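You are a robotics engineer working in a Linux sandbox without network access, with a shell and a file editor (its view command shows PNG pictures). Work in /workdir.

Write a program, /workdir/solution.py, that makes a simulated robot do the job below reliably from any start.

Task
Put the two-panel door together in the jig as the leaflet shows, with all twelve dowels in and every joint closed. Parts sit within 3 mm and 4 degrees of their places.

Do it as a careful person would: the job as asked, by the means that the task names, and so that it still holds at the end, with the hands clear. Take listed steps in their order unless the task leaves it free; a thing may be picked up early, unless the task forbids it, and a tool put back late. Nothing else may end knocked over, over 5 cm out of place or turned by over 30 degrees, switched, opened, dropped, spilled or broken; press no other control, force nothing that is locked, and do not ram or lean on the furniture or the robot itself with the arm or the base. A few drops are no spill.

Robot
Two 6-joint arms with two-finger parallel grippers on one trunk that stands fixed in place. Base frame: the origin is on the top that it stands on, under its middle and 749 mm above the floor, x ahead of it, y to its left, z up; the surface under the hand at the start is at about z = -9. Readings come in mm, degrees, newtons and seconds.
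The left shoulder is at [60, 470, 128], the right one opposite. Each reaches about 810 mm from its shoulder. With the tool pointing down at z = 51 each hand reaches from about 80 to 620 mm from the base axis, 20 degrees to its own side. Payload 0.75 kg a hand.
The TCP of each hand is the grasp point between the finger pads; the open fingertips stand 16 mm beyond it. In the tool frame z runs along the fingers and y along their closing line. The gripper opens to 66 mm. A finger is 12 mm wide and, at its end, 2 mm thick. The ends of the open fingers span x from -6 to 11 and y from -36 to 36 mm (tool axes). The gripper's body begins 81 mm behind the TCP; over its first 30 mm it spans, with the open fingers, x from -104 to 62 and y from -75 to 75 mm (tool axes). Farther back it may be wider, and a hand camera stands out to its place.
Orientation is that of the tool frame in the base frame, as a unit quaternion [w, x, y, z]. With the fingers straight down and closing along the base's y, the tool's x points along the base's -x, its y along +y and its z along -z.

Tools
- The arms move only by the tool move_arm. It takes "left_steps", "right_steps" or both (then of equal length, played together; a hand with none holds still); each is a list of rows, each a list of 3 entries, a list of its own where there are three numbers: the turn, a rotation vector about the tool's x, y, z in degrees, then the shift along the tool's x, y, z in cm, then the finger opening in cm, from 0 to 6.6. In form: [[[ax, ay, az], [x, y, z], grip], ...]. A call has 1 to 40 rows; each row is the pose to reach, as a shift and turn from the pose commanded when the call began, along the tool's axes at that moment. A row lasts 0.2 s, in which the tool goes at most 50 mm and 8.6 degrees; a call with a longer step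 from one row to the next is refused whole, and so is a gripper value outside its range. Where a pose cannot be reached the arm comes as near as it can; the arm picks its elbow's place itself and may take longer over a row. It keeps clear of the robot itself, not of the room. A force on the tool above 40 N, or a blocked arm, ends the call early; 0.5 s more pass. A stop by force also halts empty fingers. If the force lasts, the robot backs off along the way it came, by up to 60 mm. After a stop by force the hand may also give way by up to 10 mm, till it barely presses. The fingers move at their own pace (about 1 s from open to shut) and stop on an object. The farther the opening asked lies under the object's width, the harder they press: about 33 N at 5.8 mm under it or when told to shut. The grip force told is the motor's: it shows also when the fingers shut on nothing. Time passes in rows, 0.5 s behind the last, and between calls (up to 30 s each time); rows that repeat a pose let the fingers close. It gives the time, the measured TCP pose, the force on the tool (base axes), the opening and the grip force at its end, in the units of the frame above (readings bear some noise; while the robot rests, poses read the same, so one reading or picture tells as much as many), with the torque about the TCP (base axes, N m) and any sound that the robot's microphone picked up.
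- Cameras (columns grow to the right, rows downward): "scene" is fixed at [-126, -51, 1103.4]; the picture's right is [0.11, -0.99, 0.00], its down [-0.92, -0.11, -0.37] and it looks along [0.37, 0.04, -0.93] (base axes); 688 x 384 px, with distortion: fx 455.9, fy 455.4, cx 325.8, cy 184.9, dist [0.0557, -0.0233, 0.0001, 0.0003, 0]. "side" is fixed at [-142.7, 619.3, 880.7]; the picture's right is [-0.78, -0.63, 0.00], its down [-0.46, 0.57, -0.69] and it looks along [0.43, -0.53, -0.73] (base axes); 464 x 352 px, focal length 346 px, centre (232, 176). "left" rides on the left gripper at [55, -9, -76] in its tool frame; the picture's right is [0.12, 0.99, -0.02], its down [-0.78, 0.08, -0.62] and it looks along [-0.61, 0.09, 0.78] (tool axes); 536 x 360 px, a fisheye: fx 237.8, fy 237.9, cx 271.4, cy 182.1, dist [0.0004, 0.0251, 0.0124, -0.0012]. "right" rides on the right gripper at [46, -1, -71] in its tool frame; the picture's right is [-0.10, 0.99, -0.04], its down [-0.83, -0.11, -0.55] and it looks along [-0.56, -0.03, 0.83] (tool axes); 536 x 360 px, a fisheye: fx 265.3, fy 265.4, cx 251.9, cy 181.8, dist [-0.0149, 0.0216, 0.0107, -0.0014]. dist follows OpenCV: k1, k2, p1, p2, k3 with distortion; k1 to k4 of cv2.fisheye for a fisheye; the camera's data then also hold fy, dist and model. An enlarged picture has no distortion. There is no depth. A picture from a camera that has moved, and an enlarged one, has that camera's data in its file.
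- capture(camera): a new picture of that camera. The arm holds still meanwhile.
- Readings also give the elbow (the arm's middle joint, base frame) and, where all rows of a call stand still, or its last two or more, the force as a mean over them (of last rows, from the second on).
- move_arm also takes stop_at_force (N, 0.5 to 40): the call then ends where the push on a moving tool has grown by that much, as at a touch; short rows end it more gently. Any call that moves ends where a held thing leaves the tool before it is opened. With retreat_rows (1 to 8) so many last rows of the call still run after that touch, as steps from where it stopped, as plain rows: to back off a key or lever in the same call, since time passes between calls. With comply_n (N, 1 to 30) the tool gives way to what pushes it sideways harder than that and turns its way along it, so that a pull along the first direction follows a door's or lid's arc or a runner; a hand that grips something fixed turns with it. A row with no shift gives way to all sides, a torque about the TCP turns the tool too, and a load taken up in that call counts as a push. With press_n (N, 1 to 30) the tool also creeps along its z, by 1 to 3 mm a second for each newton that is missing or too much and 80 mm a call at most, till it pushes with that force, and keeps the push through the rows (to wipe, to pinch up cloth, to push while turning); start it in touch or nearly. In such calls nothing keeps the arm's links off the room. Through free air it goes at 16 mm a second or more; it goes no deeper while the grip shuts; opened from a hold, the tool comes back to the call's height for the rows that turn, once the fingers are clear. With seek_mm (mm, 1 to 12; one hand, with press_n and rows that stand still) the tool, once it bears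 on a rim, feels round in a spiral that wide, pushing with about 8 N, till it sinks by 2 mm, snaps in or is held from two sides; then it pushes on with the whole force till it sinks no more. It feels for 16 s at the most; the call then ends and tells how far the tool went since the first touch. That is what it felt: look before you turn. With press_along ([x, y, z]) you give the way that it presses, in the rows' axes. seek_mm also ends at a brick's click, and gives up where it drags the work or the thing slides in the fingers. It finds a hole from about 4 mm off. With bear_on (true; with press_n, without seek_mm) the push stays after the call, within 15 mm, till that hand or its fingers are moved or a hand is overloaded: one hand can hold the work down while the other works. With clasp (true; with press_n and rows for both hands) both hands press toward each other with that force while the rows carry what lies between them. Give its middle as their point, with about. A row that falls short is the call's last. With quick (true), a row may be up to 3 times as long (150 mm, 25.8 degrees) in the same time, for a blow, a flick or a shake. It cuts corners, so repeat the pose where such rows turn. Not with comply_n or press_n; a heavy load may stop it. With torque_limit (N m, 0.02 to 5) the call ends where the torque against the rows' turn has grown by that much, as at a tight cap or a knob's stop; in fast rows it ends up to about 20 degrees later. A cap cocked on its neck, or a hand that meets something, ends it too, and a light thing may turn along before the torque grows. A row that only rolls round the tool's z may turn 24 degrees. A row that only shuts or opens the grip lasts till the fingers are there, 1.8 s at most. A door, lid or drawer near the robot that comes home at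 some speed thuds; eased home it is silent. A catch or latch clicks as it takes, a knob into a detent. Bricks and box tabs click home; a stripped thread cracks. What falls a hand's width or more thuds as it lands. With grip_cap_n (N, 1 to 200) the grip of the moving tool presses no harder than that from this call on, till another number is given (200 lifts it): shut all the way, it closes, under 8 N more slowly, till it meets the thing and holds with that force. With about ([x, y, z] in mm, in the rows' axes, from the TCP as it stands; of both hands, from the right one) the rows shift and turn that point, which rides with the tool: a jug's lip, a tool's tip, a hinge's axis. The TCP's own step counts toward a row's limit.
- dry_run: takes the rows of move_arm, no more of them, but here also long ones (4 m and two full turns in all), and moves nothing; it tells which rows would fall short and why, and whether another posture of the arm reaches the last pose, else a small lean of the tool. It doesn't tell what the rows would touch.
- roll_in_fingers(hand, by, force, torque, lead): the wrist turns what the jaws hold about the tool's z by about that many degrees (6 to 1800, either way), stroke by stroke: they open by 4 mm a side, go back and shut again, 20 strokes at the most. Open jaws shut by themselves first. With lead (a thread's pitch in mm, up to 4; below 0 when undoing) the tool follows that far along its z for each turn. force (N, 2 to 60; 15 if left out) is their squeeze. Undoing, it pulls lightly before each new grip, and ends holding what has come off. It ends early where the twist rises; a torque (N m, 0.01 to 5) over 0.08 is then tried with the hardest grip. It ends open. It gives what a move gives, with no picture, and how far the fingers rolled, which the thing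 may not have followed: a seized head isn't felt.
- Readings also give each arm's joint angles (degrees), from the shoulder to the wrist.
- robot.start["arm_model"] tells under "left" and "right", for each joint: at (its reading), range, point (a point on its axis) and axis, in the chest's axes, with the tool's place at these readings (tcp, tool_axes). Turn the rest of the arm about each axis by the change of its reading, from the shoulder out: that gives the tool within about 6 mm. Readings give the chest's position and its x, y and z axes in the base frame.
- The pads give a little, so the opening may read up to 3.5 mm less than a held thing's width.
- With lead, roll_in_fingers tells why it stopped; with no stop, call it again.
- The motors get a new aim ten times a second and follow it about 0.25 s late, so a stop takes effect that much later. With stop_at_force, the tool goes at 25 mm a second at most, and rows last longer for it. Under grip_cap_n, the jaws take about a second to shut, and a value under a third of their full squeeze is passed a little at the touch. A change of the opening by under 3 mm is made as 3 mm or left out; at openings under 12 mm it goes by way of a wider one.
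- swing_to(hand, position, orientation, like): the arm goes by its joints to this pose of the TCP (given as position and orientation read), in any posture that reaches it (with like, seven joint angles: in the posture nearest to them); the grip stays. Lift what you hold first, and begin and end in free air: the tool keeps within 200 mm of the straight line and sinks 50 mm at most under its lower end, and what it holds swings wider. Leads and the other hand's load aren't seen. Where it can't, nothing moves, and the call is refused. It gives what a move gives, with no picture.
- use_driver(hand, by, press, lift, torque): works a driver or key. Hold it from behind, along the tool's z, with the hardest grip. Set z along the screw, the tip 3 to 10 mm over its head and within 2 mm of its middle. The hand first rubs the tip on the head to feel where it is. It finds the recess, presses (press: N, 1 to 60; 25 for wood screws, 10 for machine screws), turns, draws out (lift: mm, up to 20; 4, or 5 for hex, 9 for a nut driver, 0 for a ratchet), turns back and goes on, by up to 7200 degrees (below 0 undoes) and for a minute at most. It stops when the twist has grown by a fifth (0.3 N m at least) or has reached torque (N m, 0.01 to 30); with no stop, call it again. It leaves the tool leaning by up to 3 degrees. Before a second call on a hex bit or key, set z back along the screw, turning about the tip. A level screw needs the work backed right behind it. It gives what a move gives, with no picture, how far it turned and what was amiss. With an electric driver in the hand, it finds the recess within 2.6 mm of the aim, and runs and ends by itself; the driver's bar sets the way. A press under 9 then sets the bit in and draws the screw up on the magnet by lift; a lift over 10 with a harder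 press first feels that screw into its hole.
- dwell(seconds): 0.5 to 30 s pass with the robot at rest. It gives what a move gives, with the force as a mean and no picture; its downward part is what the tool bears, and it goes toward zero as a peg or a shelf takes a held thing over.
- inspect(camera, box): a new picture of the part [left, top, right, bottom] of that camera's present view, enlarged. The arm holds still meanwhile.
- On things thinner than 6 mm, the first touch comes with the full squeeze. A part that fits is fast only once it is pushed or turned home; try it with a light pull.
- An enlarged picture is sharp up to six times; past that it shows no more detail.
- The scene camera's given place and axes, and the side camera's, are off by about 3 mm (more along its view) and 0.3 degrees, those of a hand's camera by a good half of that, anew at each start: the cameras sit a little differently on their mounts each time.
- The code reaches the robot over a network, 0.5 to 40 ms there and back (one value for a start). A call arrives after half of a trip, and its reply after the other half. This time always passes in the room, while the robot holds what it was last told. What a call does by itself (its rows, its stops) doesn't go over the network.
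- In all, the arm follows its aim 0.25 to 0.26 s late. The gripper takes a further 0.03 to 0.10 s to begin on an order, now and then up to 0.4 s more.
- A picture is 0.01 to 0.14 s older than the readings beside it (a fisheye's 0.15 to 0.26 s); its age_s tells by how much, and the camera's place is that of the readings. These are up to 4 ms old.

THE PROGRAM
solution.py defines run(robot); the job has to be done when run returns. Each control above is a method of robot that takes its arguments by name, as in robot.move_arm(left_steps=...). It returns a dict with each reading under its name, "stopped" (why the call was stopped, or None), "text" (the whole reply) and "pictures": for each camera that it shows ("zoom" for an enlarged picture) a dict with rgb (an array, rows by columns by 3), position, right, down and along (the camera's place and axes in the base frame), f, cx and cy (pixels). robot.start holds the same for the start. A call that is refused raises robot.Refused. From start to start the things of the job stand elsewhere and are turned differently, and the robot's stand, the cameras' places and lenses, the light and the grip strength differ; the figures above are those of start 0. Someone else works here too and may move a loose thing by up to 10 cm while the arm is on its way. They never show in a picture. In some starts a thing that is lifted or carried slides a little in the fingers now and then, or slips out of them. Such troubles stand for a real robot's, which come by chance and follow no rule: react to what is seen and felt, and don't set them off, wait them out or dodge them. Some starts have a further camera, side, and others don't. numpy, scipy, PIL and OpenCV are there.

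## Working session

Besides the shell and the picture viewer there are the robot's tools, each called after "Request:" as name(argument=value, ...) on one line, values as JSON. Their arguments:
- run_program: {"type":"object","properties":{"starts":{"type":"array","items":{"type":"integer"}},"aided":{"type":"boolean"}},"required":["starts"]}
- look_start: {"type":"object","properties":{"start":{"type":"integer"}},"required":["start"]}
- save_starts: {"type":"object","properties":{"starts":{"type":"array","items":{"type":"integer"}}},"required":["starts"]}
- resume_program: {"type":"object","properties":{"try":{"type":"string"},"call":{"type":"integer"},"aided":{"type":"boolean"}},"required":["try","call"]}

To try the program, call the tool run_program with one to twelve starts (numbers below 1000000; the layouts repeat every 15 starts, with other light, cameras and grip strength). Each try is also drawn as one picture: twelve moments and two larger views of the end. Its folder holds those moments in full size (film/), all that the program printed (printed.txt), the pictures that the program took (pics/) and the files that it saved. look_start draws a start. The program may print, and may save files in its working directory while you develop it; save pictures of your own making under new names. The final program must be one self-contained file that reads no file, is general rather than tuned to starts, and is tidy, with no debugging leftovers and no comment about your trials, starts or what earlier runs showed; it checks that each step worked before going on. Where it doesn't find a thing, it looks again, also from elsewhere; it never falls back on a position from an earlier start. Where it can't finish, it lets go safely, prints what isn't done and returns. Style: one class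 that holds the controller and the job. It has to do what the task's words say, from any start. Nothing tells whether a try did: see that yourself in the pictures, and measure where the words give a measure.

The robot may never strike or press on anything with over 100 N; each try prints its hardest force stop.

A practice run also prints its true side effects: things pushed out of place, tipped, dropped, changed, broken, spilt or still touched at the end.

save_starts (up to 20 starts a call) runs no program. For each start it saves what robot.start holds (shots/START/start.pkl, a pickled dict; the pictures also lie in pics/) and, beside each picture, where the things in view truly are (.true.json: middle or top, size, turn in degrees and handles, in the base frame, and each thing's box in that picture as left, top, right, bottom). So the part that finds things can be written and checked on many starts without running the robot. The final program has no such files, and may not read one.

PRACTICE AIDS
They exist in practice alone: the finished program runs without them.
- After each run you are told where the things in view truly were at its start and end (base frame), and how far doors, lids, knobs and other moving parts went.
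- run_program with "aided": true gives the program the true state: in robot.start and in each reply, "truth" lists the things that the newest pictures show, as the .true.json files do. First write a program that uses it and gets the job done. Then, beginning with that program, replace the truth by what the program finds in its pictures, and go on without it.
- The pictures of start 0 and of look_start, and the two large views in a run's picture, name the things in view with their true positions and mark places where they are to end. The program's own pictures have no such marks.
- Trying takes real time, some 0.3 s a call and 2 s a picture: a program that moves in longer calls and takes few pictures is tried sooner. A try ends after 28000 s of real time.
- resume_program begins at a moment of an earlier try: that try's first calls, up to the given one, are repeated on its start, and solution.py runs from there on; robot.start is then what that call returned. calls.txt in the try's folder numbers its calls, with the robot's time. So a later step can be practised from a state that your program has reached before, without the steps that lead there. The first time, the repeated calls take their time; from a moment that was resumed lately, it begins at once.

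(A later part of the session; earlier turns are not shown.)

```bash
cd /workdir
md5sum solution.py final_B.py; grep -n "^import\|^from\|^class \|^def " solution.py; echo; grep -n "#" solution.py | head -40; echo; grep -niE "trial|earlier run|start [0-9]|debug|todo|imwrite|savez|\.save\(|sleep" solution.py; grep -n "print(" solution.py; sed -n 1,60p solution.py; ls runs/075_start1028 | head
```

```text
30fc187813a32afbbff7ab40b6b46dad  solution.py
30fc187813a32afbbff7ab40b6b46dad  final_B.py
5:import functools
6:import itertools
7:from types import SimpleNamespace as Rec
9:import cv2
10:import numpy as np
11:from scipy.linalg import block_diag
12:from scipy.ndimage import minimum_filter1d
13:from scipy.spatial import ConvexHull
14:from scipy.spatial.transform import Rotation
23:def turn(vector):
27:def rx(angle):
31:def ry(angle):
35:def rz(angle):
39:def pose(rotation=None, position=(0, 0, 0)):
47:def shift(x=0.0, y=0.0, z=0.0):
51:def inv(frame):
55:def apply(frame, points):
59:def twisted(frame, twist):
63:def poses_of(twists):
69:def twist_between(start, end):
74:def offset_between(start, end):
79:def unit(vector):
83:def cross_matrix(v):
87:def carried(frame):
93:def levelled(frame):
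97:def spread(mm, degrees):
102:def changed(record, **fields):
106:def node(frame):
111:def restore(nodes, frames):
116:def chained(chain):
139:def solid(corners):
147:def block(low, high):
151:def line(start, end, face, other=None):
162:def block_edges(low, high):
173:def hull_edges(body):
184:def ring(centre, radius, up=1):
194:def rod_outline(rod, eye):
213:def make_shape(solids, edges=(), rods=(), blunt=False):
220:def plain_shape(half, marks=(), foot=False, rods=()):
228:def stile_shape(k):
237:def rail_shape(k, grooved):
251:def panel_shape(k):
260:def jig_shape(k):
271:def dowel_seats(k):
275:def kit_shapes(k):
290:def camera_pose(picture):
295:def make_view(picture, chain, things, screens=()):
304:def project(view, points):
310:def colours(view, pixels):
316:def in_frame(view, pixels, depth, border=4):
321:def blocked(eye, points, bodies):
346:def seen(view, points):
351:def outline(view, shape, chain, pitch):
374:def locate(trace):
380:def pixel_jacobian(trace, nodes):
399:def traces_of(views, nodes, pitch, only=None):
416:def find_edges(trace, reach):
433:def match_edges(trace, width):
442:def fit(views, free, reaches=(8, 4, 2), only=None, shared=None):
482:def support(traces, link=None):
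489:def agreement(views, link=None, credit=0.0):
506:def edge_nearness(view):
522:def search(views, link, twists, width, only=None):
539:def twist_grid(spans, mm, angle):
548:def find_slabs(view, height, size, region, yaws, count, pale):
583:def find_leaflet(view, height):
599:def footprint(view, corners):
608:def paleness(view, table, leaflet):
624:def strewn(view, half, table, rng):
637:def shades(view, pixels):
641:def box_cover(view, half, frames):
651:def rod_contrast(view, half, frames):
667:def evenness(views, frame, half):
679:def breed(score, frames, half, rng):
690:def resting_spread(frame, level, height, tilt, yaw):
696:def groove_evidence(views, part, shape, side):
734:def links(arm, q):
747:def jacobian(chain, point):
752:def joints_for(arm, tool, slack=0.0):
768:def strain(arm, q):
774:def sag(chain):
783:def read_pose(reply, name):
788:def read_joints(arm, reply):
797:def lens_of(start, name):
802:def forget_errors(arm):
808:def make_arm(name, start):
821:def skin(body, pitch):
832:def hand_shape(gap, camera):
850:def hand_of(arm, gap):
860:def arm_bodies(arm, q, gap):
865:def boxed(bodies, frail=()):
875:def distances(points, boxes):
883:def clearances(arm, q, gap, boxes, load=None):
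898:def clearance(arm, q, gap, boxes, load=None):
902:def reach_of(start, end):
906:def find_path(start, goal, rooms, rng, wanted):
943:def paced(arm, path, step):
981:def grasp_fan(kind, half, k):
1003:def opened(width):
1008:def hands_apart(arm, grasp, partner, other_grasp):
1021:def meeting_poses(left_tool, right_tool):
1046:class DoorBuilder:
2641:def run(robot):

21:# ---------------------------------------------------------------- poses
123:# ---------------------------------------------------------------- shapes
125:# Nominal half sizes of the parts as they stand in the door: x along the jig, y through the door, z up.
288:# ---------------------------------------------------------------- fitting outlines to pictures
546:# ---------------------------------------------------------------- finding things on the table
720:# ---------------------------------------------------------------- the arms
819:# ---------------------------------------------------------------- keeping clear
962:# ---------------------------------------------------------------- ways to hold the parts
968:# Closing axis, axis of the face that the fingers come over, places along it, most tilt, depth, cost.
969:# A grasp that costs LIFTABLE or more only serves to shift a part on the table.
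1032:# ---------------------------------------------------------------- the job
1034:# Joint angles of the right arm in degrees; the left arm takes their mirror image.
1061:    # ------------------------------------------------------------ what is where
1133:    # ------------------------------------------------------------ moving
1283:    # ------------------------------------------------------------ looking
1370:    # ------------------------------------------------------------ taking stock
1540:    # ------------------------------------------------------------ choosing grasps
1630:        # A fallen dowel is taken from straight above, and the fingertips may come to rest on what it lies on.
1698:    # ------------------------------------------------------------ fine moves
1793:    # ------------------------------------------------------------ measuring
1880:    # ------------------------------------------------------------ taking and passing parts
1984:    # ------------------------------------------------------------ fitting parts
2233:    # ------------------------------------------------------------ finding missing parts
2376:    # ------------------------------------------------------------ getting at fallen parts
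2525:    # ------------------------------------------------------------ setbacks, and the job as a whole

1399:        trials, guesses = [], [part.T for part in self.parts]
1406:            trials.append((support(result.traces)[0], scale, [part.T for part in self.parts]))
1407:        _, scale, frames = max(trials, key=lambda trial: trial[0])
1433:            best = max(best, (support(result.traces)[0], rack.T, pair), key=lambda trial: trial[0])
1822:            trials = []
1827:                trials.append((agreement(views, part) - 0.04 * (len(candidates) > 1), part.T))
1828:            part.T = max(trials, key=lambda trial: trial[0])[1]
2244:        trials = [(max(likeness + 0.1, 0.55), starts[0], seat.done, likeness > 0.5)]
2250:            trials.append((likeness - 0.1, seat.sway.T, False, True) if askew else (likeness, *trials[0][1:3], True))
2251:        _, seat.sway.T, seat.done, there = max(trials, key=lambda trial: trial[0])
599:def footprint(view, corners):
611:    pale, warm, on_table = green + (red - blue) / 2, red - blue, footprint(view, table) & ~footprint(view, leaflet)
612:    masks = [np.any([footprint(view, apply(chained(chain), body.corners + 2 * np.sign(body.corners - body.middle)))
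1876:            print(f"One look is left out: {trouble}.")
2605:                print(f"Setback: {trouble}.")
2616:                print(f"Setback: {trouble}.")
2628:                print(f"Setback: {trouble}.")
2629:        print("Not done:", ", ".join(f"{seat.kind} (step {seat.number + 1})" for seat in left) or "the door")
2636:            print(f"Giving up: {trouble}.")
2638:        print("The door is together.")
"""Dry-fits the two-panel door in its jig: stile, six dowels, three rails, two panels, six dowels, stile.

Lengths are in mm and angles in radians. A pose is a 4 x 4 matrix; a twist is (shift, rotation vector).
"""
import functools
import itertools
from types import SimpleNamespace as Rec

import cv2
import numpy as np
from scipy.linalg import block_diag
from scipy.ndimage import minimum_filter1d
from scipy.spatial import ConvexHull
from scipy.spatial.transform import Rotation

DEG = np.pi / 180
EX, EY, EZ = np.eye(3)
DOWN = np.diag([-1.0, 1.0, -1.0])


# ---------------------------------------------------------------- poses

def turn(vector):
    return cv2.Rodrigues(np.asarray(vector, float))[0]


def rx(angle):
    return turn(EX * angle)


def ry(angle):
    return turn(EY * angle)


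def rz(angle):
    return turn(EZ * angle)


def pose(rotation=None, position=(0, 0, 0)):
    out = np.eye(4)
    if rotation is not None:
        out[:3, :3] = rotation
    out[:3, 3] = position
    return out


def shift(x=0.0, y=0.0, z=0.0):
    return pose(None, (x, y, z))


def inv(frame):
    return pose(frame[:3, :3].T, -frame[:3, :3].T @ frame[:3, 3])


def apply(frame, points):
    return np.asarray(points, float) @ frame[:3, :3].T + frame[:3, 3]


def twisted(frame, twist):
    return frame @ pose(turn(twist[3:]), twist[:3])
calls.txt
film
film.png
pics
printed.txt
solution.py
```

View /workdir/runs/075_start1028/film.png

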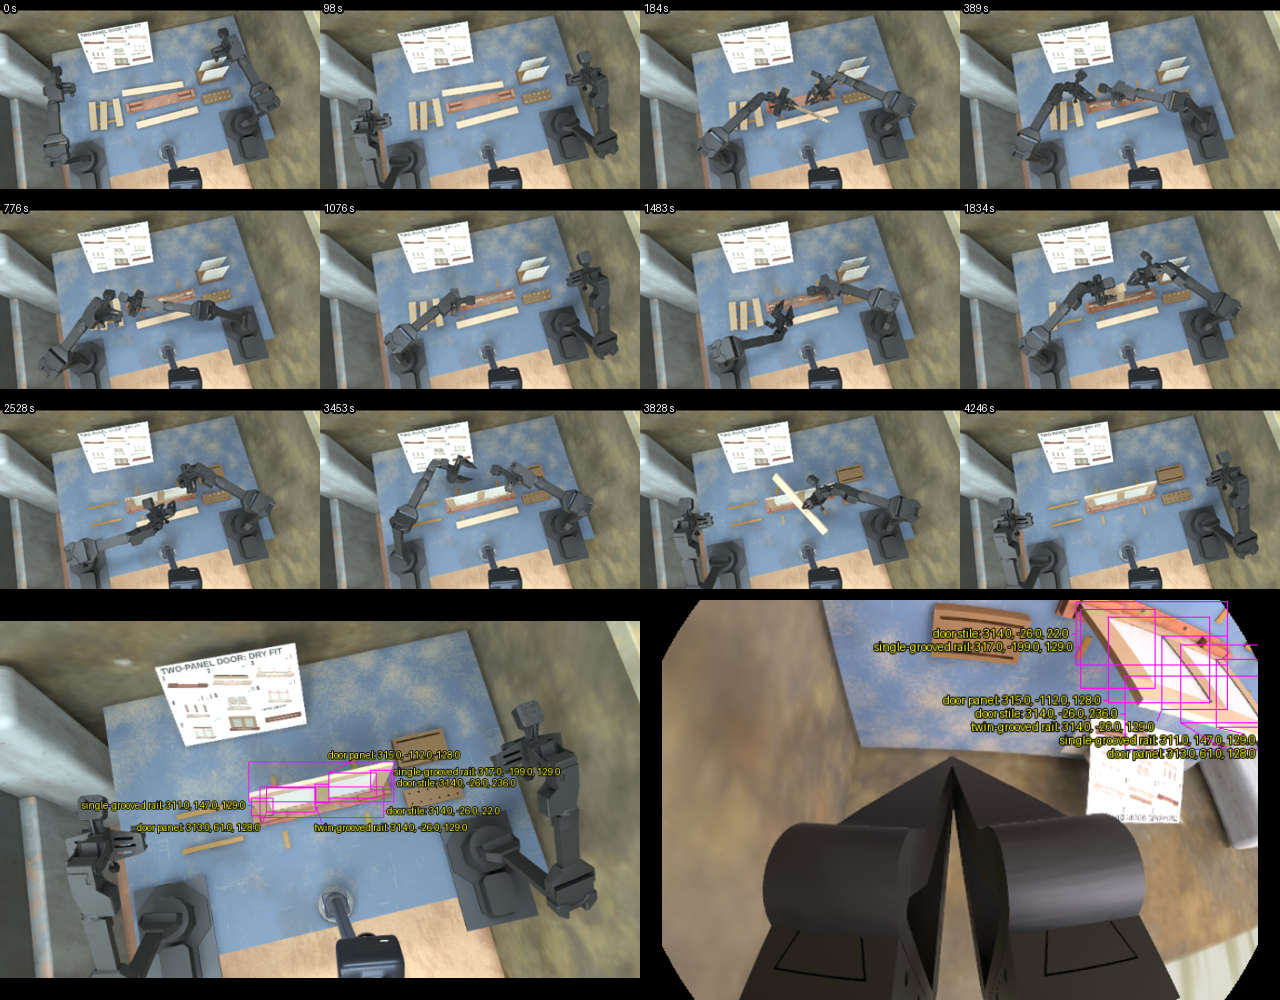

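```bash
cd /workdir && cat runs/07[45]_start*/printed.txt | sort | uniq -c; for d in runs/07[45]_start*; do cmp -s $d/solution.py solution.py || echo "differs $d"; done; head -3 runs/074_start1022/calls.txt; for d in 074_start1022 075_start1028; do echo == $d; grep -niE "40|force" runs/$d/calls.txt | grep -iE "stop|force|N\b" | grep -viE "grown|touch" | cut -c1-220 | head -8; done
```

```text
     18 The door is together.
1 0.9 s swing_to
2 1.9 s swing_to
3 4.7 s move_arm
== 074_start1022
== 075_start1028
```

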